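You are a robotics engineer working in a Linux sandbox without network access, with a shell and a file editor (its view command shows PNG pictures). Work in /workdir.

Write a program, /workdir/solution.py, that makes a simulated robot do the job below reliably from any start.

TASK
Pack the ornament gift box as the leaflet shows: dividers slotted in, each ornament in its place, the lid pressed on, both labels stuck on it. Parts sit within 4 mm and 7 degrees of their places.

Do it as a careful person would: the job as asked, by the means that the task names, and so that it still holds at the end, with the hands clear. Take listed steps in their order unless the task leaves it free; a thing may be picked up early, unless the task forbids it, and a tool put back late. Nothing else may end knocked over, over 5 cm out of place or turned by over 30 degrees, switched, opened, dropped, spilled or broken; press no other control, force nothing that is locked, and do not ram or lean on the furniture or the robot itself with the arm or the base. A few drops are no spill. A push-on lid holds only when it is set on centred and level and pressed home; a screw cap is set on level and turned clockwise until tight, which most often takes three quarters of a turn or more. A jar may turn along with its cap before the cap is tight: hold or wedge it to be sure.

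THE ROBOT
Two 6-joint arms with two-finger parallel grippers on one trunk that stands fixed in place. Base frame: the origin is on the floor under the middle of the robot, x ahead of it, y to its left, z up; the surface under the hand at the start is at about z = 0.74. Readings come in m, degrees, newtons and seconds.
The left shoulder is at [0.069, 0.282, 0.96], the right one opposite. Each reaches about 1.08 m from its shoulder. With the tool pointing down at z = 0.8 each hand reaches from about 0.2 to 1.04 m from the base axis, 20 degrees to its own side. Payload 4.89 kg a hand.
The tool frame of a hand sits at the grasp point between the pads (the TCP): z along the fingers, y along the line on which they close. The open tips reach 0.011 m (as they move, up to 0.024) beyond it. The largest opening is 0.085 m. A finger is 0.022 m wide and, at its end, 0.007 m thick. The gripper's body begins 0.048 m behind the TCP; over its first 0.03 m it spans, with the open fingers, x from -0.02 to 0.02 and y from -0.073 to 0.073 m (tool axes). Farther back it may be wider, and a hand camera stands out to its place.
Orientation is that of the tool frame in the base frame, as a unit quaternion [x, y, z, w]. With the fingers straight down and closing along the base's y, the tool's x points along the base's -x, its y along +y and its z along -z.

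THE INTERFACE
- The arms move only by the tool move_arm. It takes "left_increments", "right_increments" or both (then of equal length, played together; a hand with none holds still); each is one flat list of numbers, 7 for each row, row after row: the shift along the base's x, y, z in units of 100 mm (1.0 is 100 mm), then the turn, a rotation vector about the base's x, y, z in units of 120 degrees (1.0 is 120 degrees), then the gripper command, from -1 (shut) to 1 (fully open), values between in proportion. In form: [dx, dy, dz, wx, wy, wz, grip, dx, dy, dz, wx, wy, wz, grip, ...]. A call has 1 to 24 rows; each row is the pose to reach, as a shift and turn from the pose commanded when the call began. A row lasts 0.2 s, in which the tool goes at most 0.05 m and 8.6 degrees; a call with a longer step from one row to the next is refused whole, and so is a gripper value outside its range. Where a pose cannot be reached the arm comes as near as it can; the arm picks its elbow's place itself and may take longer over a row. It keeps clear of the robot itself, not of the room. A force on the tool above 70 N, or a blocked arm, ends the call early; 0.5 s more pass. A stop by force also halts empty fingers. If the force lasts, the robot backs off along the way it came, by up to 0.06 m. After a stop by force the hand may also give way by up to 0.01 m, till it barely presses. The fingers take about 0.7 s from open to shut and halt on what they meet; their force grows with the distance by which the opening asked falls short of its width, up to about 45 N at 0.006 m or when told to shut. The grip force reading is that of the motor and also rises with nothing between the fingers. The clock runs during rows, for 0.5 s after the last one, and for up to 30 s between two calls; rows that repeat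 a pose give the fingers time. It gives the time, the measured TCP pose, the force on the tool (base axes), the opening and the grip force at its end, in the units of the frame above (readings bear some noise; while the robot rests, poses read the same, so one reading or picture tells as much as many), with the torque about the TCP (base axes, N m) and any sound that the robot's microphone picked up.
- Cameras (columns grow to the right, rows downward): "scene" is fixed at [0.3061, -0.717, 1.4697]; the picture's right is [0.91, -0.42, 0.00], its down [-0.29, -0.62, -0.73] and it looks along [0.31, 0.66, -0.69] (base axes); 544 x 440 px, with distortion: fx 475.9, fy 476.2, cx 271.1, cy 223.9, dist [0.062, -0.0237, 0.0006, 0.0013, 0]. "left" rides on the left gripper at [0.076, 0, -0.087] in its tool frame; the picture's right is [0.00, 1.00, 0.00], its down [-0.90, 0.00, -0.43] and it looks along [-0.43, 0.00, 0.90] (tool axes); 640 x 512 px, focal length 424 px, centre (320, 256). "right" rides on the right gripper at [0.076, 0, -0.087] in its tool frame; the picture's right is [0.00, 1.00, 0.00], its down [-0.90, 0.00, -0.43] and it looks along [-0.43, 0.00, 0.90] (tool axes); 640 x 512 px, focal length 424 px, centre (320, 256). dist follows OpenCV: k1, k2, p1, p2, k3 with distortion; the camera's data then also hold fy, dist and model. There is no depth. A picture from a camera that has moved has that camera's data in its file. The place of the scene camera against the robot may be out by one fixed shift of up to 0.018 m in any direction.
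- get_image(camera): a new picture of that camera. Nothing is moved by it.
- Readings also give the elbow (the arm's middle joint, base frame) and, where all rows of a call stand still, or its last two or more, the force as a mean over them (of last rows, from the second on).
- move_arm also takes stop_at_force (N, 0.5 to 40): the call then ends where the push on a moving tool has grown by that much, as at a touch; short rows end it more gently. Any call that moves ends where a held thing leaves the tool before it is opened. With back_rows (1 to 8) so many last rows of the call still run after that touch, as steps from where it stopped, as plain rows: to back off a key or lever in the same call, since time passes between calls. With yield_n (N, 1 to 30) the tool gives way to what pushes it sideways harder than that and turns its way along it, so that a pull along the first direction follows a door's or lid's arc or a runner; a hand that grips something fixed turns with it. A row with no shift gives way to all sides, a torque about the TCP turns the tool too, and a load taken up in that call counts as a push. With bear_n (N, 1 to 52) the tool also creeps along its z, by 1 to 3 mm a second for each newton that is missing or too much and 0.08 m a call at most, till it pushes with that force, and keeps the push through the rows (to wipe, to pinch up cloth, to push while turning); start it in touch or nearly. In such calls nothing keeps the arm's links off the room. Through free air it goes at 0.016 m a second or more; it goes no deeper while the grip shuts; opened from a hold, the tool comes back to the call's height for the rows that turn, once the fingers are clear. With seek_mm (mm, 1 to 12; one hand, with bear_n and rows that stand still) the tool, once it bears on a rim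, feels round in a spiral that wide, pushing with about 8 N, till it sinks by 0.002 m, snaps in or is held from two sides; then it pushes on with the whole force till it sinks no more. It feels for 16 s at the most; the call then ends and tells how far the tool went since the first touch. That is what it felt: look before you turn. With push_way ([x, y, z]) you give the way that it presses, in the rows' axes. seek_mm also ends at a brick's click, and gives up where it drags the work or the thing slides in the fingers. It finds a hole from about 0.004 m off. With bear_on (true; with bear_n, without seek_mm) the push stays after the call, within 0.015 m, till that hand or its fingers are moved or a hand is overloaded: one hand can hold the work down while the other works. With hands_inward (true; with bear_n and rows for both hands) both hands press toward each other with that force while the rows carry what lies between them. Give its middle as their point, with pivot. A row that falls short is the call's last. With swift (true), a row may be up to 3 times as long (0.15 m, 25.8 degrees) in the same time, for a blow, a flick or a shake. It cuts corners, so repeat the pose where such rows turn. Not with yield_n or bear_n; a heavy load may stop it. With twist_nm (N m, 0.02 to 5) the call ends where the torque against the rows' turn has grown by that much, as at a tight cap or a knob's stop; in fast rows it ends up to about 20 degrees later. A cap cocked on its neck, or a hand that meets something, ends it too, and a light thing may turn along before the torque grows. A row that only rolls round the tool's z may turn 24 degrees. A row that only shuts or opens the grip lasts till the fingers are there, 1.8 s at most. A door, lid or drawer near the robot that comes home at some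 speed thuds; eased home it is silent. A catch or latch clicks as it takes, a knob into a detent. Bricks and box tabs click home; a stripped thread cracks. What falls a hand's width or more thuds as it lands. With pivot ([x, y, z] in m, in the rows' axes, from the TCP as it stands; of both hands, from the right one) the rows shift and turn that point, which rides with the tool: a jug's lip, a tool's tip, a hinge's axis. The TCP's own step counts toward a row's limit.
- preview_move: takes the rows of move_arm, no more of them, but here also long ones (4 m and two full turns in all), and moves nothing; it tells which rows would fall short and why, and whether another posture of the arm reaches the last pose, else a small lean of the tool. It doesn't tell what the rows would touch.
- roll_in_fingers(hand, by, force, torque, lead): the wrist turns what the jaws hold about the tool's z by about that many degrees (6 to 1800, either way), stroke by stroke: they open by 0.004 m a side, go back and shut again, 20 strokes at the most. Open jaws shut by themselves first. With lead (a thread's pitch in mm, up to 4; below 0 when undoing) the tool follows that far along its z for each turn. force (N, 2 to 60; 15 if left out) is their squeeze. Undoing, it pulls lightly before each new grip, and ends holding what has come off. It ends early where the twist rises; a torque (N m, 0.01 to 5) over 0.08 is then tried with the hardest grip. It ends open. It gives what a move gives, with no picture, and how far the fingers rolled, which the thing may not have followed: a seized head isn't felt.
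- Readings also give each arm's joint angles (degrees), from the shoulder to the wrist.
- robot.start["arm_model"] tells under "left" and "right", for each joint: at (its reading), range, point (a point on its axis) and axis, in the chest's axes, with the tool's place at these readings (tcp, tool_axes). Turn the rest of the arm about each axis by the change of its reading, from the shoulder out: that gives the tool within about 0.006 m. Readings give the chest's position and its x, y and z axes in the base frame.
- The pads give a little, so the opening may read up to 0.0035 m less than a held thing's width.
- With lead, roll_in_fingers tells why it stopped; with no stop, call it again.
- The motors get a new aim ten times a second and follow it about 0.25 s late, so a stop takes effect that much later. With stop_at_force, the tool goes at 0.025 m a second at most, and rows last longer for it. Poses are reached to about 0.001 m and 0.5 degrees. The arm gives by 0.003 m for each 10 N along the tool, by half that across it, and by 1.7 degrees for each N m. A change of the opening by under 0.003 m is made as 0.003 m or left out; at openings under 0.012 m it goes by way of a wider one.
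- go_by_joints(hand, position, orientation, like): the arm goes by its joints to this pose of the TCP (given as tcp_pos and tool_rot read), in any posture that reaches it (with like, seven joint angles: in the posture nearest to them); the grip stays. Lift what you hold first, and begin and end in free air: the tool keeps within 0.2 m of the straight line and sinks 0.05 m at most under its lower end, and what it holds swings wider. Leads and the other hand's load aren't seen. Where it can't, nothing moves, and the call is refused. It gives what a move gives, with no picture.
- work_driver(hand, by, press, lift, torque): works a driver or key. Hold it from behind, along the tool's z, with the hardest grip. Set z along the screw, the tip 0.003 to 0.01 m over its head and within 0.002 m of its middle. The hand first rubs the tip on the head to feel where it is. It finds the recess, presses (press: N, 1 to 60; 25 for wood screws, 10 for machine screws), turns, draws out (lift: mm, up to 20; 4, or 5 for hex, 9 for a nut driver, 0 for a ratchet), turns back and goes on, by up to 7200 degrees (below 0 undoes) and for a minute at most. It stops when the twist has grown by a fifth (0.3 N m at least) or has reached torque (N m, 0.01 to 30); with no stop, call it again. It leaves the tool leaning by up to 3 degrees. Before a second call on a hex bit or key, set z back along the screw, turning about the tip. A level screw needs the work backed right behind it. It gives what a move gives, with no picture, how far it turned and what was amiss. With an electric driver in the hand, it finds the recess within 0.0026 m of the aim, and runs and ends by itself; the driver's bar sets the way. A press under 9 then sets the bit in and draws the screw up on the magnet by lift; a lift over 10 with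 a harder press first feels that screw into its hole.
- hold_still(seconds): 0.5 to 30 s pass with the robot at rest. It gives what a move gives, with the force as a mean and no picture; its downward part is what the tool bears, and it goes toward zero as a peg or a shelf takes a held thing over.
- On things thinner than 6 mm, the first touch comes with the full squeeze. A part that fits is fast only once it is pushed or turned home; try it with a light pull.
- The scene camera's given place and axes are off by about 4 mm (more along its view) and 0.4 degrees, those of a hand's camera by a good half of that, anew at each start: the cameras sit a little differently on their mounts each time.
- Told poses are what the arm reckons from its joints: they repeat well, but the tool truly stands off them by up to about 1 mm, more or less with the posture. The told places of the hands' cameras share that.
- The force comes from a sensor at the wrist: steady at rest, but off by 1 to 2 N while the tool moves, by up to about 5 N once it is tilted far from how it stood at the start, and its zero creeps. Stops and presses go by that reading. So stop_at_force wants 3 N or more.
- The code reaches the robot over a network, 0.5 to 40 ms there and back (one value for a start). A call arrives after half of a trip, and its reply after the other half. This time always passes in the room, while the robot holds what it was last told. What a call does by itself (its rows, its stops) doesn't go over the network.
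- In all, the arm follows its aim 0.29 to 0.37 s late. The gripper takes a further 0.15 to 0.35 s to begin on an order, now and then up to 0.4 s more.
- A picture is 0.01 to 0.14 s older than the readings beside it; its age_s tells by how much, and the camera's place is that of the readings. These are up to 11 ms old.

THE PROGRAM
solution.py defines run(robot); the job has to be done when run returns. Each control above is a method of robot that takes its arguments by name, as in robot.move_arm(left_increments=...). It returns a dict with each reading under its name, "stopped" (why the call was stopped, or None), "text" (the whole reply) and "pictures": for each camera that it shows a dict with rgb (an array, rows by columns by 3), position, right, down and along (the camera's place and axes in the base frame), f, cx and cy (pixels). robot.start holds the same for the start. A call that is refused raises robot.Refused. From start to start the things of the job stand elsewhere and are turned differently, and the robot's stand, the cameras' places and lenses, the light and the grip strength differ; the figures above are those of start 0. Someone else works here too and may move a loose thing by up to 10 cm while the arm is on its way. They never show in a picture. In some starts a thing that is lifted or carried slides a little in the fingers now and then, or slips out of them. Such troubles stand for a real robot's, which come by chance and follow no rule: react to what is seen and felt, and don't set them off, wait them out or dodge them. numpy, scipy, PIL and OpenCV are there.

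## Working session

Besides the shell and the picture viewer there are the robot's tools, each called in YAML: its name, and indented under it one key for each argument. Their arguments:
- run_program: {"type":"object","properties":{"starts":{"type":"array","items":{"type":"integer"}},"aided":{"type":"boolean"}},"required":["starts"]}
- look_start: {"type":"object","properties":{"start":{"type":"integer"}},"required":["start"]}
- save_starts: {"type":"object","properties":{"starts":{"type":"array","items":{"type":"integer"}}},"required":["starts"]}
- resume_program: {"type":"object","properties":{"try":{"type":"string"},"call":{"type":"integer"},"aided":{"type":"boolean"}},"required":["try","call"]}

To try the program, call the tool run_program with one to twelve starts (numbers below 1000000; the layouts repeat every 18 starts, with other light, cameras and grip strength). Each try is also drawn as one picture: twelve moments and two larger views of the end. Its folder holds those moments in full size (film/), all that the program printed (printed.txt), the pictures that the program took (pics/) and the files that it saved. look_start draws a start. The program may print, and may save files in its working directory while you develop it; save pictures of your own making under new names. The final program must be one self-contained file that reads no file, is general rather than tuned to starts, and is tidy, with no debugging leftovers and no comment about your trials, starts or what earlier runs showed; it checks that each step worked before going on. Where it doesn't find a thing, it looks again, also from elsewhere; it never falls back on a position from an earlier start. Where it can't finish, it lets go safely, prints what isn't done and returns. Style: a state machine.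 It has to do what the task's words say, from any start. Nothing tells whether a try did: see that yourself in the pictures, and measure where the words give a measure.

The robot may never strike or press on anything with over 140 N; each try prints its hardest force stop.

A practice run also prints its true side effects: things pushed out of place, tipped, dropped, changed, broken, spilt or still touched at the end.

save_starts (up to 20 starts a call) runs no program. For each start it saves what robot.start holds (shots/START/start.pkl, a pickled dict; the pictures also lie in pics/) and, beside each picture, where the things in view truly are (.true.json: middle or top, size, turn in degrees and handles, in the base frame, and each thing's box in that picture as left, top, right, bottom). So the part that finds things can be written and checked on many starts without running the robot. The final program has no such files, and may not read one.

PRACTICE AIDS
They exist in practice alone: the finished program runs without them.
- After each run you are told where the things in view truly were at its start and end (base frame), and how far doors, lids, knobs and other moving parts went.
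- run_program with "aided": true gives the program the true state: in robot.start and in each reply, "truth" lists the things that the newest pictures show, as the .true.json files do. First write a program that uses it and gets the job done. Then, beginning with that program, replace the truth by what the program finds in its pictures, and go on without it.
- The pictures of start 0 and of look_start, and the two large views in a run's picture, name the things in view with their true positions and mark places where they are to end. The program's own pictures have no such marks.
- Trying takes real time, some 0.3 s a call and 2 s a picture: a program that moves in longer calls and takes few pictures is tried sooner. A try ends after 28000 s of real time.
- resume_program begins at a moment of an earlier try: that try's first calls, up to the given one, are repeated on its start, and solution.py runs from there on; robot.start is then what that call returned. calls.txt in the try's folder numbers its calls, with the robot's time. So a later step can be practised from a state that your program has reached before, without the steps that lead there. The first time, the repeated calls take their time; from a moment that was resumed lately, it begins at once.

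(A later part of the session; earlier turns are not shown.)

run_program:
  starts: [53,54,58,59,61,62,64,65,67,68,69,70]
  aided: true

```text
start 53: the program ran to its end; ended at 1073 s after 563 calls; force stops 0; side effects: none; picture: runs/092_start53/film.png
truly, at the start (base frame, m): large kraft tray middle [0.579, -0.003, 0.762], turned 167.0 degrees; long divider middle [0.848, -0.025, 0.764], turned -90.0 degrees; short divider middle [0.882, -0.025, 0.764], turned -90.0 degrees; short divider middle [0.916, -0.025, 0.764], turned -90.0 degrees; red bauble middle [0.562, 0.328, 0.756], turned -78.0 degrees; red bauble middle [0.778, -0.109, 0.76], turned -148.0 degrees; gold bauble middle [0.714, 0.331, 0.765], turned -166.0 degrees; gold bauble middle [0.792, 0.446, 0.76], turned -161.0 degrees; red yarn ball middle [0.598, 0.259, 0.756], turned 158.0 degrees; red yarn ball middle [0.508, 0.153, 0.756], turned -42.0 degrees; gilded pine cone middle [0.773, 0.32, 0.759], turned 180.0 degrees; gilded pine cone middle [0.773, 0.2, 0.759], turned 0.0 degrees; berry sprig middle [0.755, -0.009, 0.754], turned -20.0 degrees; cinnamon bundle middle [0.882, 0.297, 0.756], turned -177.0 degrees; berry sprig middle [0.869, 0.202, 0.758], turned 34.0 degrees; cinnamon bundle middle [1.011, 0.273, 0.752], turned -76.0 degrees
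truly, at the end (base frame, m): large kraft tray middle [0.577, 0.0, 0.762], turned 167.0 degrees; long divider middle [0.576, 0.0, 0.762], turned 167.0 degrees; short divider middle [0.52, 0.013, 0.762], turned -103.0 degrees; short divider middle [0.632, -0.013, 0.762], turned -103.0 degrees; red bauble middle [0.675, 0.037, 0.763], turned 62.0 degrees; red bauble middle [0.477, -0.036, 0.763], turned 95.0 degrees; gold bauble middle [0.507, 0.079, 0.763], turned -80.0 degrees; gold bauble middle [0.65, -0.078, 0.763], turned 70.0 degrees; red yarn ball middle [0.654, -0.043, 0.76], turned 158.0 degrees; red yarn ball middle [0.5, 0.044, 0.76], turned -32.0 degrees; gilded pine cone middle [0.664, 0.003, 0.76], turned 75.0 degrees; gilded pine cone middle [0.489, -0.004, 0.76], turned -102.0 degrees; berry sprig middle [0.571, -0.021, 0.758], turned -103.0 degrees; cinnamon bundle middle [0.562, -0.06, 0.756], turned 166.0 degrees; berry sprig middle [0.583, 0.022, 0.758], turned 76.0 degrees; cinnamon bundle middle [0.592, 0.063, 0.756], turned 167.0 degrees
The box is packed.
calls 563 pics 111 t 1072.8

start 54: the program ran to its end; ended at 1086 s after 573 calls; force stops 0; side effects: none; picture: runs/092_start54/film.png
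truly, at the start (base frame, m): large kraft tray middle [0.674, -0.017, 0.762], turned -93.0 degrees; long divider middle [0.795, -0.017, 0.764], turned -89.0 degrees; short divider middle [0.829, -0.016, 0.764], turned -89.0 degrees; short divider middle [0.863, -0.015, 0.764], turned -89.0 degrees; red bauble middle [0.613, 0.172, 0.764], turned 70.0 degrees; red bauble middle [0.479, 0.311, 0.76], turned 46.0 degrees; gold bauble middle [0.717, 0.26, 0.764], turned -2.0 degrees; gold bauble middle [0.827, 0.187, 0.764], turned -169.0 degrees; red yarn ball middle [0.83, 0.093, 0.756], turned 101.0 degrees; red yarn ball middle [0.407, 0.286, 0.756], turned -175.0 degrees; gilded pine cone middle [0.731, 0.325, 0.759], turned -180.0 degrees; gilded pine cone middle [0.732, 0.205, 0.759], turned 0.0 degrees; berry sprig middle [0.717, 0.413, 0.757], turned 57.0 degrees; cinnamon bundle middle [0.845, 0.329, 0.756], turned -90.0 degrees; berry sprig middle [0.509, 0.053, 0.754], turned 179.0 degrees; cinnamon bundle middle [1.006, 0.342, 0.752], turned -86.0 degrees
truly, at the end (base frame, m): large kraft tray middle [0.679, -0.02, 0.762], turned -94.0 degrees; long divider middle [0.679, -0.02, 0.762], turned -94.0 degrees; short divider middle [0.682, 0.037, 0.762], turned 176.0 degrees; short divider middle [0.675, -0.078, 0.762], turned 176.0 degrees; red bauble middle [0.623, 0.069, 0.763], turned -17.0 degrees; red bauble middle [0.73, -0.112, 0.763], turned 160.0 degrees; gold bauble middle [0.613, -0.104, 0.763], turned 147.0 degrees; gold bauble middle [0.746, 0.064, 0.763], turned -177.0 degrees; red yarn ball middle [0.711, 0.061, 0.76], turned 43.0 degrees; red yarn ball middle [0.647, -0.104, 0.76], turned 104.0 degrees; gilded pine cone middle [0.697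, -0.106, 0.76], turned -5.0 degrees; gilded pine cone middle [0.658, 0.065, 0.76], turned 177.0 degrees; berry sprig middle [0.7, -0.023, 0.758], turned -4.0 degrees; cinnamon bundle middle [0.614, -0.015, 0.756], turned -94.0 degrees; berry sprig middle [0.657, -0.019, 0.758], turned 176.0 degrees; cinnamon bundle middle [0.741, -0.024, 0.756], turned -94.0 degrees
The box is packed.
calls 573 pics 111 t 1085.8

start 58: the program ran to its end; ended at 1112 s after 564 calls; force stops 0; side effects: none; picture: runs/092_start58/film.png
truly, at the start (base frame, m): large kraft tray middle [0.58, -0.016, 0.762], turned -130.0 degrees; long divider middle [0.894, -0.064, 0.764], turned -90.0 degrees; short divider middle [0.928, -0.064, 0.764], turned -90.0 degrees; short divider middle [0.962, -0.064, 0.764], turned -90.0 degrees; red bauble middle [0.552, 0.286, 0.76], turned 63.0 degrees; red bauble middle [0.726, 0.196, 0.764], turned 8.0 degrees; gold bauble middle [0.784, 0.003, 0.76], turned 159.0 degrees; gold bauble middle [0.81, 0.098, 0.76], turned -7.0 degrees; red yarn ball middle [0.557, 0.189, 0.756], turned -68.0 degrees; red yarn ball middle [0.729, 0.39, 0.76], turned 122.0 degrees; gilded pine cone middle [0.815, 0.37, 0.759], turned 178.0 degrees; gilded pine cone middle [0.811, 0.25, 0.759], turned -2.0 degrees; berry sprig middle [0.638, 0.401, 0.757], turned 46.0 degrees; cinnamon bundle middle [1.117, 0.328, 0.752], turned -97.0 degrees; berry sprig middle [1.03, 0.25, 0.754], turned 27.0 degrees; cinnamon bundle middle [0.913, 0.184, 0.756], turned -153.0 degrees
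truly, at the end (base frame, m): large kraft tray middle [0.581, -0.013, 0.762], turned -131.0 degrees; long divider middle [0.582, -0.012, 0.762], turned -131.0 degrees; short divider middle [0.619, 0.032, 0.762], turned 139.0 degrees; short divider middle [0.544, -0.056, 0.762], turned 140.0 degrees; red bauble middle [0.566, -0.117, 0.763], turned 133.0 degrees; red bauble middle [0.595, 0.091, 0.763], turned -155.0 degrees; gold bauble middle [0.684, 0.013, 0.763], turned 144.0 degrees; red yarn ball middle [0.654, 0.034, 0.76], turned 19.0 degrees; gilded pine cone middle [0.545, -0.091, 0.76], turned -42.0 degrees; gilded pine cone middle [0.618, 0.068, 0.76], turned 139.0 degrees; berry sprig middle [0.566, 0.003, 0.758], turned 139.0 degrees; cinnamon bundle middle [0.629, -0.055, 0.756], turned -131.0 degrees; berry sprig middle [0.599, -0.027, 0.758], turned -41.0 degrees; cinnamon bundle middle [0.532, 0.029, 0.756], turned -130.0 degrees; striped price label middle [0.577, -0.099, 0.786], turned 49.0 degrees; plain caution label middle [0.665, 0.004, 0.786], turned 50.0 degrees
The box is packed.
calls 564 pics 109 t 1111.9

start 59: the program ran to its end; ended at 1127 s after 569 calls; force stops 0; side effects: none; picture: runs/092_start59/film.png
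truly, at the start (base frame, m): large kraft tray middle [0.637, -0.036, 0.762], turned 127.0 degrees; long divider middle [0.893, -0.009, 0.764], turned -87.0 degrees; short divider middle [0.927, -0.008, 0.764], turned -87.0 degrees; short divider middle [0.961, -0.006, 0.764], turned -87.0 degrees; red bauble middle [0.562, 0.324, 0.76], turned 161.0 degrees; red bauble middle [0.641, 0.254, 0.76], turned -29.0 degrees; gold bauble middle [0.687, 0.143, 0.764], turned 26.0 degrees; gold bauble middle [0.807, 0.116, 0.76], turned 96.0 degrees; red yarn ball middle [0.701, 0.41, 0.756], turned -96.0 degrees; red yarn ball middle [0.803, 0.25, 0.76], turned -25.0 degrees; gilded pine cone middle [0.824, 0.315, 0.759], turned 179.0 degrees; gilded pine cone middle [0.822, 0.195, 0.759], turned -1.0 degrees; berry sprig middle [1.027, 0.331, 0.754], turned -158.0 degrees; cinnamon bundle middle [0.794, 0.458, 0.752], turned -140.0 degrees; berry sprig middle [0.823, -0.094, 0.754], turned 157.0 degrees; cinnamon bundle middle [0.919, 0.284, 0.756], turned -152.0 degrees
truly, at the end (base frame, m): large kraft tray middle [0.639, -0.037, 0.762], turned 127.0 degrees; long divider middle [0.639, -0.036, 0.762], turned 127.0 degrees; short divider middle [0.604, 0.009, 0.762], turned 37.0 degrees; short divider middle [0.673, -0.082, 0.762], turned 37.0 degrees; red bauble middle [0.738, -0.068, 0.763], turned -63.0 degrees; red bauble middle [0.537, -0.003, 0.763], turned -78.0 degrees; gold bauble middle [0.634, 0.07, 0.763], turned -35.0 degrees; gold bauble middle [0.642, -0.141, 0.763], turned -21.0 degrees; red yarn ball middle [0.669, -0.119, 0.76], turned -149.0 degrees; red yarn ball middle [0.607, 0.045, 0.76], turned -66.0 degrees; gilded pine cone middle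 [0.707, -0.088, 0.76], turned 36.0 degrees; gilded pine cone middle [0.567, 0.016, 0.76], turned -142.0 degrees; berry sprig middle [0.656, -0.024, 0.758], turned 37.0 degrees; cinnamon bundle middle [0.688, 0.001, 0.756], turned -52.0 degrees; berry sprig middle [0.62, -0.05, 0.758], turned -143.0 degrees; cinnamon bundle middle [0.588, -0.073, 0.756], turned 126.0 degrees
The box is packed.
calls 569 pics 108 t 1127.2

start 61: the program ran to its end; ended at 1075 s after 557 calls; force stops 0; side effects: none; picture: runs/092_start61/film.png
truly, at the start (base frame, m): large kraft tray middle [0.67, 0.025, 0.762], turned -90.0 degrees; long divider middle [0.794, 0.014, 0.764], turned -95.0 degrees; short divider middle [0.828, 0.011, 0.764], turned -95.0 degrees; short divider middle [0.862, 0.009, 0.764], turned -95.0 degrees; red bauble middle [0.493, 0.402, 0.76], turned -143.0 degrees; red bauble middle [0.663, 0.25, 0.766], turned -90.0 degrees; gold bauble middle [0.409, 0.154, 0.76], turned -32.0 degrees; gold bauble middle [0.643, 0.189, 0.764], turned -60.0 degrees; red yarn ball middle [0.824, 0.358, 0.76], turned 122.0 degrees; red yarn ball middle [0.831, 0.427, 0.76], turned 52.0 degrees; gilded pine cone middle [0.723, 0.37, 0.759], turned 180.0 degrees; gilded pine cone middle [0.723, 0.25, 0.759], turned 0.0 degrees; berry sprig middle [0.527, 0.071, 0.754], turned 9.0 degrees; cinnamon bundle middle [0.737, 0.506, 0.752], turned 39.0 degrees; berry sprig middle [0.817, 0.24, 0.758], turned 97.0 degrees; cinnamon bundle middle [0.994, 0.297, 0.752], turned 141.0 degrees
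truly, at the end (base frame, m): large kraft tray middle [0.667, 0.026, 0.762], turned -90.0 degrees; long divider middle [0.667, 0.025, 0.762], turned -90.0 degrees; short divider middle [0.667, 0.082, 0.762], turned 180.0 degrees; short divider middle [0.667, -0.033, 0.762], turned 180.0 degrees; red bauble middle [0.728, -0.06, 0.763], turned -39.0 degrees; red bauble middle [0.609, 0.113, 0.763], turned -173.0 degrees; gold bauble middle [0.606, -0.062, 0.763], turned 108.0 degrees; gold bauble middle [0.729, 0.113, 0.763], turned 163.0 degrees; red yarn ball middle [0.692, 0.109, 0.76], turned 23.0 degrees; red yarn ball middle [0.641, -0.057, 0.76], turned -39.0 degrees; gilded pine cone middle [0.694, -0.058, 0.76], turned -2.0 degrees; gilded pine cone middle [0.645, 0.11, 0.76], turned -179.0 degrees; berry sprig middle [0.644, 0.028, 0.758], turned 180.0 degrees; cinnamon bundle middle [0.728, 0.028, 0.756], turned -90.0 degrees; berry sprig middle [0.689, 0.027, 0.758], turned 0.0 degrees; cinnamon bundle middle [0.606, 0.026, 0.756], turned 90.0 degrees
The box is packed.
calls 557 pics 110 t 1075.4

start 62: the program ran to its end; ended at 1039 s after 544 calls; force stops 0; side effects: none; picture: runs/092_start62/film.png
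truly, at the start (base frame, m): large kraft tray middle [0.662, -0.011, 0.762], turned 5.0 degrees; long divider middle [0.829, -0.058, 0.764], turned -79.0 degrees; short divider middle [0.862, -0.052, 0.764], turned -79.0 degrees; short divider middle [0.896, -0.045, 0.764], turned -79.0 degrees; red bauble middle [0.995, 0.304, 0.76], turned -84.0 degrees; red bauble middle [0.746, 0.421, 0.76], turned -143.0 degrees; gold bauble middle [0.46, 0.214, 0.76], turned 66.0 degrees; gold bauble middle [0.592, 0.231, 0.76], turned 51.0 degrees; red yarn ball middle [0.892, 0.118, 0.756], turned -155.0 degrees; red yarn ball middle [0.488, 0.34, 0.756], turned -113.0 degrees; gilded pine cone middle [0.773, 0.32, 0.759], turned 180.0 degrees; gilded pine cone middle [0.773, 0.2, 0.759], turned 0.0 degrees; berry sprig middle [0.828, 0.324, 0.758], turned 0.0 degrees; cinnamon bundle middle [1.004, 0.39, 0.752], turned 144.0 degrees; berry sprig middle [0.573, 0.432, 0.754], turned -12.0 degrees; cinnamon bundle middle [0.917, 0.214, 0.756], turned 178.0 degrees
truly, at the end (base frame, m): large kraft tray middle [0.661, -0.011, 0.762], turned 5.0 degrees; long divider middle [0.662, -0.011, 0.762], turned -175.0 degrees; short divider middle [0.719, -0.006, 0.762], turned -85.0 degrees; short divider middle [0.604, -0.016, 0.762], turned -85.0 degrees; red bauble middle [0.577, -0.077, 0.763], turned 71.0 degrees; red bauble middle [0.742, 0.055, 0.763], turned 99.0 degrees; gold bauble middle [0.568, 0.042, 0.763], turned 97.0 degrees; gold bauble middle [0.754, -0.064, 0.763], turned -98.0 degrees; red yarn ball middle [0.747, -0.029, 0.76], turned -140.0 degrees; red yarn ball middle [0.576, 0.007, 0.76], turned -87.0 degrees; gilded pine cone middle [0.58, -0.044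, 0.76], turned -84.0 degrees; gilded pine cone middle [0.743, 0.019, 0.76], turned 94.0 degrees; berry sprig middle [0.659, 0.01, 0.758], turned 95.0 degrees; cinnamon bundle middle [0.665, -0.076, 0.756], turned -175.0 degrees; berry sprig middle [0.663, -0.033, 0.758], turned -85.0 degrees; cinnamon bundle middle [0.655, 0.05, 0.756], turned -175.0 degrees
The box is packed.
calls 544 pics 106 t 1038.5

start 64: the program ran to its end; ended at 1177 s after 580 calls; force stops 0; side effects: none; picture: runs/092_start64/film.png
truly, at the start (base frame, m): large kraft tray middle [0.525, -0.004, 0.762], turned 124.0 degrees; long divider middle [0.814, 0.046, 0.764], turned -111.0 degrees; short divider middle [0.846, 0.034, 0.764], turned -111.0 degrees; short divider middle [0.878, 0.022, 0.764], turned -111.0 degrees; red bauble middle [0.514, 0.184, 0.76], turned -7.0 degrees; red bauble middle [0.738, -0.014, 0.76], turned 80.0 degrees; gold bauble middle [0.907, 0.21, 0.764], turned -176.0 degrees; gold bauble middle [0.729, 0.133, 0.76], turned 116.0 degrees; red yarn ball middle [0.849, 0.233, 0.76], turned 60.0 degrees; red yarn ball middle [1.006, 0.402, 0.756], turned 176.0 degrees; gilded pine cone middle [0.773, 0.37, 0.759], turned 180.0 degrees; gilded pine cone middle [0.773, 0.25, 0.759], turned 0.0 degrees; berry sprig middle [0.775, 0.462, 0.757], turned -170.0 degrees; cinnamon bundle middle [0.624, 0.433, 0.756], turned -2.0 degrees; berry sprig middle [1.003, 0.325, 0.754], turned -111.0 degrees; cinnamon bundle middle [0.926, 0.47, 0.752], turned -163.0 degrees
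truly, at the end (base frame, m): large kraft tray middle [0.504, -0.099, 0.762], turned 125.0 degrees; long divider middle [0.504, -0.098, 0.762], turned -55.0 degrees; short divider middle [0.471, -0.051, 0.762], turned -145.0 degrees; short divider middle [0.537, -0.145, 0.762], turned -145.0 degrees; red bauble middle [0.602, -0.137, 0.763], turned 164.0 degrees; red bauble middle [0.407, -0.061, 0.763], turned 138.0 degrees; gold bauble middle [0.506, -0.207, 0.763], turned 81.0 degrees; gold bauble middle [0.505, 0.007, 0.763], turned 143.0 degrees; red yarn ball middle [0.476, -0.015, 0.76], turned 16.0 degrees; red yarn ball middle [0.531, -0.179, 0.76], turned -85.0 degrees; gilded pine cone middle [0.571, -0.154, 0.76], turned 34.0 degrees; gilded pine cone middle [0.437, -0.044, 0.76], turned -144.0 degrees; berry sprig middle [0.487, -0.111, 0.758], turned -145.0 degrees; cinnamon bundle middle [0.452, -0.135, 0.756], turned -55.0 degrees; berry sprig middle [0.524, -0.088, 0.758], turned 35.0 degrees; cinnamon bundle middle [0.556, -0.062, 0.756], turned 125.0 degrees
The box is packed.
calls 580 pics 115 t 1177.3

start 65: the program ran to its end; ended at 1144 s after 572 calls; force stops 0; side effects: none; picture: runs/092_start65/film.png
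truly, at the start (base frame, m): large kraft tray middle [0.426, -0.063, 0.762], turned 175.0 degrees; long divider middle [0.667, -0.069, 0.764], turned -70.0 degrees; short divider middle [0.699, -0.058, 0.764], turned -70.0 degrees; short divider middle [0.731, -0.046, 0.764], turned -70.0 degrees; red bauble middle [0.413, 0.112, 0.76], turned -166.0 degrees; red bauble middle [0.532, 0.163, 0.764], turned -172.0 degrees; gold bauble middle [0.514, 0.446, 0.76], turned -75.0 degrees; gold bauble middle [0.353, 0.32, 0.76], turned 82.0 degrees; red yarn ball middle [0.532, 0.071, 0.756], turned 90.0 degrees; red yarn ball middle [0.354, 0.173, 0.756], turned -77.0 degrees; gilded pine cone middle [0.623, 0.32, 0.759], turned 180.0 degrees; gilded pine cone middle [0.623, 0.2, 0.759], turned 0.0 degrees; berry sprig middle [0.678, 0.324, 0.758], turned 0.0 degrees; cinnamon bundle middle [0.764, 0.305, 0.756], turned -137.0 degrees; berry sprig middle [0.622, 0.07, 0.754], turned -92.0 degrees; cinnamon bundle middle [0.742, 0.162, 0.756], turned 122.0 degrees
truly, at the end (base frame, m): large kraft tray middle [0.426, -0.069, 0.762], turned 176.0 degrees; long divider middle [0.426, -0.069, 0.762], turned 176.0 degrees; short divider middle [0.369, -0.065, 0.762], turned -94.0 degrees; short divider middle [0.483, -0.073, 0.762], turned -94.0 degrees; red bauble middle [0.336, -0.121, 0.763], turned -126.0 degrees; red bauble middle [0.515, -0.014, 0.763], turned 45.0 degrees; gold bauble middle [0.507, -0.135, 0.763], turned 104.0 degrees; gold bauble middle [0.343, -0.002, 0.763], turned 90.0 degrees; red yarn ball middle [0.342, -0.038, 0.76], turned 109.0 degrees; red yarn ball middle [0.507, -0.1, 0.76], turned -35.0 degrees; gilded pine cone middle [0.511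, -0.05, 0.76], turned 84.0 degrees; gilded pine cone middle [0.341, -0.087, 0.76], turned -93.0 degrees; berry sprig middle [0.429, -0.047, 0.758], turned 86.0 degrees; cinnamon bundle middle [0.429, -0.008, 0.756], turned 176.0 degrees; berry sprig middle [0.423, -0.091, 0.758], turned -95.0 degrees; cinnamon bundle middle [0.421, -0.13, 0.756], turned 176.0 degrees
The box is packed.
calls 572 pics 113 t 1143.6

start 67: the program ran to its end; ended at 1067 s after 541 calls; force stops 0; side effects: none; picture: runs/092_start67/film.png
truly, at the start (base frame, m): large kraft tray middle [0.621, 0.005, 0.762], turned 77.0 degrees; long divider middle [0.78, 0.03, 0.764], turned -106.0 degrees; short divider middle [0.813, 0.02, 0.764], turned -106.0 degrees; short divider middle [0.846, 0.011, 0.764], turned -106.0 degrees; red bauble middle [0.659, 0.482, 0.764], turned 12.0 degrees; red bauble middle [0.482, 0.218, 0.76], turned -92.0 degrees; gold bauble middle [0.718, 0.179, 0.76], turned -129.0 degrees; gold bauble middle [0.736, 0.472, 0.764], turned -173.0 degrees; red yarn ball middle [0.573, 0.517, 0.756], turned 41.0 degrees; red yarn ball middle [0.635, 0.344, 0.76], turned -179.0 degrees; gilded pine cone middle [0.773, 0.42, 0.759], turned 180.0 degrees; gilded pine cone middle [0.773, 0.3, 0.759], turned 0.0 degrees; berry sprig middle [0.615, 0.176, 0.754], turned 77.0 degrees; cinnamon bundle middle [0.953, 0.466, 0.754], turned -21.0 degrees; berry sprig middle [0.869, 0.265, 0.758], turned 57.0 degrees; cinnamon bundle middle [0.982, 0.365, 0.752], turned -119.0 degrees
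truly, at the end (base frame, m): large kraft tray middle [0.627, 0.006, 0.762], turned 76.0 degrees; long divider middle [0.627, 0.006, 0.762], turned -104.0 degrees; short divider middle [0.64, 0.062, 0.762], turned 166.0 degrees; short divider middle [0.613, -0.05, 0.762], turned 166.0 degrees; red bauble middle [0.662, -0.094, 0.763], turned 102.0 degrees; red bauble middle [0.592, 0.103, 0.763], turned -175.0 degrees; gold bauble middle [0.706, 0.075, 0.763], turned 112.0 degrees; gold bauble middle [0.546, -0.066, 0.763], turned -45.0 degrees; red yarn ball middle [0.583, -0.07, 0.76], turned -72.0 degrees; red yarn ball middle [0.67, 0.081, 0.76], turned 94.0 degrees; gilded pine cone middle [0.629, -0.082, 0.76], turned -15.0 degrees; gilded pine cone middle [0.622, 0.092, 0.76], turned 167.0 degrees; berry sprig middle [0.605, 0.011, 0.758], turned 166.0 degrees; cinnamon bundle middle [0.685, -0.009, 0.756], turned -104.0 degrees; berry sprig middle [0.647, 0.0, 0.758], turned -14.0 degrees; cinnamon bundle middle [0.567, 0.02, 0.756], turned 76.0 degrees
The box is packed.
calls 541 pics 109 t 1066.8

start 68: the program ran to its end; ended at 1128 s after 575 calls; force stops 0; side effects: none; picture: runs/092_start68/film.png
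truly, at the start (base frame, m): large kraft tray middle [0.606, -0.061, 0.762], turned 110.0 degrees; long divider middle [0.848, -0.025, 0.764], turned -90.0 degrees; short divider middle [0.882, -0.025, 0.764], turned -90.0 degrees; short divider middle [0.916, -0.025, 0.764], turned -90.0 degrees; red bauble middle [0.422, 0.11, 0.76], turned -156.0 degrees; red bauble middle [0.691, 0.168, 0.764], turned 8.0 degrees; gold bauble middle [0.886, 0.089, 0.76], turned -74.0 degrees; gold bauble middle [0.641, 0.144, 0.764], turned -85.0 degrees; red yarn ball middle [0.638, 0.444, 0.756], turned 102.0 degrees; red yarn ball middle [0.53, 0.136, 0.756], turned -120.0 degrees; gilded pine cone middle [0.775, 0.319, 0.759], turned -178.0 degrees; gilded pine cone middle [0.778, 0.199, 0.759], turned 2.0 degrees; berry sprig middle [0.5, 0.316, 0.754], turned -98.0 degrees; cinnamon bundle middle [0.932, 0.36, 0.755], turned -24.0 degrees; berry sprig middle [0.793, 0.1, 0.757], turned 23.0 degrees; cinnamon bundle middle [0.892, 0.223, 0.756], turned -92.0 degrees
truly, at the end (base frame, m): large kraft tray middle [0.61, -0.061, 0.762], turned 111.0 degrees; long divider middle [0.61, -0.06, 0.762], turned -69.0 degrees; short divider middle [0.589, -0.007, 0.762], turned -159.0 degrees; short divider middle [0.63, -0.114, 0.762], turned -159.0 degrees; red bauble middle [0.698, -0.122, 0.763], turned 0.0 degrees; red bauble middle [0.522, 0.0, 0.763], turned -90.0 degrees; gold bauble middle [0.584, -0.166, 0.762], turned -10.0 degrees; gold bauble middle [0.635, 0.044, 0.763], turned -166.0 degrees; red yarn ball middle [0.617, -0.148, 0.76], turned -17.0 degrees; red yarn ball middle [0.604, 0.028, 0.76], turned -161.0 degrees; gilded pine cone middle [0.664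, -0.131, 0.76], turned 21.0 degrees; gilded pine cone middle [0.557, 0.009, 0.76], turned -158.0 degrees; berry sprig middle [0.632, -0.055, 0.758], turned 21.0 degrees; cinnamon bundle middle [0.668, -0.037, 0.756], turned -69.0 degrees; berry sprig middle [0.591, -0.069, 0.758], turned -159.0 degrees; cinnamon bundle middle [0.552, -0.083, 0.756], turned -69.0 degrees
The box is packed.
calls 575 pics 112 t 1127.7

start 69: the program ran to its end; ended at 1087 s after 557 calls; force stops 0; side effects: none; picture: runs/092_start69/film.png
truly, at the start (base frame, m): large kraft tray middle [0.439, -0.077, 0.762], turned -38.0 degrees; long divider middle [0.659, -0.115, 0.764], turned -108.0 degrees; short divider middle [0.691, -0.126, 0.764], turned -108.0 degrees; short divider middle [0.724, -0.136, 0.764], turned -108.0 degrees; red bauble middle [0.832, 0.32, 0.76], turned -126.0 degrees; red bauble middle [0.717, 0.253, 0.764], turned -145.0 degrees; gold bauble middle [0.642, 0.077, 0.76], turned 90.0 degrees; gold bauble middle [0.475, 0.136, 0.764], turned 177.0 degrees; red yarn ball middle [0.422, 0.118, 0.756], turned -95.0 degrees; red yarn ball middle [0.494, 0.358, 0.76], turned -119.0 degrees; gilded pine cone middle [0.623, 0.32, 0.759], turned 180.0 degrees; gilded pine cone middle [0.623, 0.2, 0.759], turned 0.0 degrees; berry sprig middle [0.679, 0.396, 0.757], turned -125.0 degrees; cinnamon bundle middle [0.832, 0.26, 0.752], turned -177.0 degrees; berry sprig middle [0.3, 0.274, 0.754], turned -3.0 degrees; cinnamon bundle middle [0.682, 0.15, 0.756], turned 5.0 degrees
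truly, at the end (base frame, m): large kraft tray middle [0.443, -0.072, 0.762], turned -39.0 degrees; long divider middle [0.443, -0.073, 0.762], turned 141.0 degrees; short divider middle [0.399, -0.037, 0.762], turned -129.0 degrees; short divider middle [0.488, -0.109, 0.762], turned -129.0 degrees; red bauble middle [0.547, -0.081, 0.763], turned 108.0 degrees; red bauble middle [0.338, -0.061, 0.763], turned -127.0 degrees; gold bauble middle [0.474, -0.176, 0.763], turned -99.0 degrees; gold bauble middle [0.411, 0.028, 0.763], turned 176.0 degrees; red yarn ball middle [0.393, -0.001, 0.76], turned -108.0 degrees; red yarn ball middle [0.493, -0.145, 0.76], turned -149.0 degrees; gilded pine cone middle [0.522, -0.107, 0.76], turned 50.0 degrees; gilded pine cone middle [0.362, -0.039, 0.76], turned -128.0 degrees; berry sprig middle [0.456, -0.054, 0.758], turned 51.0 degrees; cinnamon bundle middle [0.481, -0.025, 0.756], turned 141.0 degrees; berry sprig middle [0.429, -0.089, 0.758], turned -129.0 degrees; cinnamon bundle middle [0.403, -0.119, 0.756], turned -40.0 degrees
The box is packed.
calls 557 pics 108 t 1087.0

start 70: the program ran to its end; ended at 1070 s after 540 calls; force stops 0; side effects: none; picture: runs/092_start70/film.png
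truly, at the start (base frame, m): large kraft tray middle [0.394, 0.053, 0.762], turned -7.0 degrees; long divider middle [0.697, 0.093, 0.764], turned -89.0 degrees; short divider middle [0.731, 0.094, 0.764], turned -89.0 degrees; short divider middle [0.765, 0.095, 0.764], turned -89.0 degrees; red bauble middle [0.53, 0.471, 0.764], turned 17.0 degrees; red bauble middle [0.605, 0.204, 0.76], turned -4.0 degrees; gold bauble middle [0.622, 0.507, 0.76], turned 92.0 degrees; gold bauble middle [0.415, 0.396, 0.76], turned 83.0 degrees; red yarn ball middle [0.377, 0.518, 0.756], turned -66.0 degrees; red yarn ball middle [0.407, 0.261, 0.756], turned -101.0 degrees; gilded pine cone middle [0.628, 0.427, 0.759], turned -179.0 degrees; gilded pine cone middle [0.63, 0.307, 0.759], turned 1.0 degrees; berry sprig middle [0.606, 0.049, 0.754], turned 46.0 degrees; cinnamon bundle middle [0.761, 0.515, 0.755], turned -151.0 degrees; berry sprig middle [0.741, 0.345, 0.758], turned 12.0 degrees; cinnamon bundle middle [0.879, 0.399, 0.752], turned -89.0 degrees
truly, at the end (base frame, m): large kraft tray middle [0.393, 0.051, 0.762], turned -7.0 degrees; long divider middle [0.394, 0.051, 0.762], turned 173.0 degrees; short divider middle [0.337, 0.058, 0.762], turned -97.0 degrees; short divider middle [0.45, 0.043, 0.762], turned -97.0 degrees; red bauble middle [0.486, 0.098, 0.763], turned -153.0 degrees; red bauble middle [0.3, 0.002, 0.763], turned 9.0 degrees; gold bauble middle [0.312, 0.123, 0.763], turned 80.0 degrees; red yarn ball middle [0.471, 0.016, 0.76], turned -84.0 degrees; red yarn ball middle [0.313, 0.087, 0.76], turned -79.0 degrees; gilded pine cone middle [0.477, 0.065, 0.76], turned 81.0 degrees; gilded pine cone middle [0.306, 0.038, 0.76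], turned -96.0 degrees; berry sprig middle [0.389, 0.029, 0.758], turned -97.0 degrees; cinnamon bundle middle [0.385, -0.013, 0.756], turned 172.0 degrees; berry sprig middle [0.395, 0.073, 0.758], turned 83.0 degrees; cinnamon bundle middle [0.4, 0.115, 0.756], turned -7.0 degrees; striped price label middle [0.466, 0.092, 0.786], turned 173.0 degrees
The box is packed.
calls 540 pics 107 t 1069.5
```

```bash
cd /workdir && python3 sm.py 092; cat sm.py
```

```text
092_start53 4:1,-0 | 5:0,-0 | 6:1,1 | 7:-0,-1 | 8:0,-1 | 9:-2,-0 | 10:3,-1 | 11:-2,-1 A1 | 12:0,1 | 13:-0,1 A1 LEFT1 | 14:1,-1 | 15:-1,2
092_start54 4:-1,-0 | 5:-1,0 | 6:-1,-0 LEFT1 | 7:-2,1 LEFT1 | 8:2,-1 | 9:-1,-0 | 10:0,-0 | 11:-2,-2 | 12:1,1 | 13:0,-0 A1 | 14:0,0 C2 | 15:-2,-0 | 16:F1 <the fingers closed to 31.1 mm>
092_start58 4:2,0 | 5:2,-0 | 6:-1,-1 | 7:-0,0 | 8:1,-2 | 9:-1,-1 | 10:1,0 | 11:-1,-1 | 12:0,1 | 13:-1,1 A1 | 14:1,0 | 15:0,2 A1 C2
092_start59 4:1,1 | 5:1,-0 | 6:1,-1 | 7:0,1 | 8:3,-2 | 9:0,-0 | 10:2,0 | 11:1,-2 | 12:1,1 | 13:1,0 A1 | 14:-0,1 | 15:0,-0 A1 C2
092_start61 4:-1,0 | 5:-1,-1 | 6:-1,0 | 7:0,1 | 8:-1,-1 | 9:-2,1 t55 | 10:2,-0 t61 | 11:-1,-2 | 12:-1,2 A1 | 13:1,-0 | 14:1,2 | 15:0,0
092_start62 4:1,-1 | 5:0,0 | 6:0,1 | 7:2,1 | 8:1,0 | 9:-1,0 | 10:2,-2 | 11:-2,-2 | 12:-1,1 | 13:-1,2 A1 | 14:-0,-1 | 15:0,0
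092_start64 4:-0,-0 | 5:0,-0 | 6:1,0 | 7:4,-0 A1 | 8:0,-1 | 9:-2,-0 | 10:2,-1 | 11:-2,-1 | 12:1,0 | 13:-0,1 | 14:-1,-0 | 15:-2,0 A1
092_start65 2:A1 <it caught on the way in> | 4:-0,0 | 5:0,0 | 6:2,0 | 7:0,-1 | 8:1,-0 F2 | 9:1,-1 | 10:0,-1 | 11:-0,-1 | 12:-0,1 | 13:1,1 | 14:0,0 | 15:-2,0
092_start67 4:-2,1 | 5:-1,-1 | 6:-1,-0 F1 | 7:1,-0 S1 | 8:1,-2 | 9:-2,-0 | 10:0,0 | 11:-2,-1 | 12:0,0 | 13:-0,0 | 14:-0,-0 | 15:-1,0
092_start68 4:1,-0 | 5:-1,1 | 6:0,1 | 7:0,-1 A1 | 8:2,-0 | 9:-3,0 t59 | 10:2,1 t60 | 11:-2,-0 | 12:-1,-1 | 13:2,1 | 14:-1,-1 F1 | 15:-2,2
092_start69 4:-1,1 C2 | 5:-0,0 | 6:-0,-1 | 7:-1,-1 | 8:4,-2 | 9:-3,-1 | 10:2,-0 | 11:-1,0 A1 | 12:1,-1 | 13:-0,1 | 14:0,0 | 15:2,-0 F1
092_start70 4:2,1 | 5:2,0 | 6:-0,1 | 7:2,0 | 8:2,-0 | 9:2,-1 C2 | 10:2,-1 | 11:0,-1 | 12:-0,1 | 13:1,-0 | 14:1,1 | 15:1,1
import re,glob,sys
for d in sorted(glob.glob('/workdir/runs/%03d_*'%int(sys.argv[1].split(':')[0])),key=lambda d:int(d.split('start')[1])):
    if ':' in sys.argv[1] and not d.endswith('start'+sys.argv[1].split(':')[1]): continue
    out=[]
    for blk in open(d+'/log.txt').read().split('\n#'):
        i=blk.lstrip('#').split()[0]; o=[]
        done=[l for l in blk.splitlines() if 'check>done' in l]
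        if done:
            m=re.search(r'TRUE \[([^]]*)\] tilt (\d+)',done[0]) or re.search(r'seen \S+ \[([^]]*)\] (\S+)',done[0]) or re.search(r'err \[([^]]*)\]()',done[0].replace('trayerr',''))
            if m: o.append(','.join('%.0f'%float(x) for x in m[1].split()[:2])+(' y%.0f'%float(m[1].split()[2]) if abs(float(m[1].split()[2]))>2.5 else '')+(' t'+m[2] if i in('8','9','10','11') and m[2] and abs(int(m[2])-50)>3 or i in('12','13','14','15') and m[2] not in('0','') else ''))
        else: o.append('FAIL')
        for k,c in (('A','set_aside>'),('R','make_room>'),('U','turn_up>'),('C','correct>'),('S','search>'),('F','>find')):
            n=blk.count(c)-(blk.count('set_aside>find')+blk.count('search>find')+blk.count('make_room>find')+blk.count('turn_up>find') if k=='F' else 0)
            if n>(k=='C'): o.append(k+str(n))
        tr=[re.sub(r'^the [\w ]+: ','',l)[:42] for l in blk.splitlines() if l.startswith('the ')]
        o+=['<%s>'%t+('x%d'%tr.count(t) if tr.count(t)>1 else '') for t in dict.fromkeys(tr)]
        if 'left the tool' in blk: o.append('LEFT%d'%blk.count('left the tool'))
        if 'passed its limit' in blk or 'blocked' in blk: o.append('HIT')
        if 'Traceback' in blk: o.append('CRASH')
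        if o: out.append(i+':'+' '.join(o))
    print(d.split('/')[-1],' | '.join(out))
```

```bash
cd /workdir && ls runs/092_start64 | grep -v pkl; ls runs/092_start64/film | head -30; grep -h LAB runs/092_*/log.txt | sed 's/.*LAB//; s/trayerr.*//' | tr -d '\n'
```

```text
calls.txt
film
film.png
log.txt
moves.txt
pics
printed.txt
solution.py
00_0s.png
01_58s.png
02_94s.png
03_161s.png
04_225s.png
05_279s.png
06_395s.png
07_490s.png
08_675s.png
09_932s.png
10_1035s.png
11_1177s.png
```

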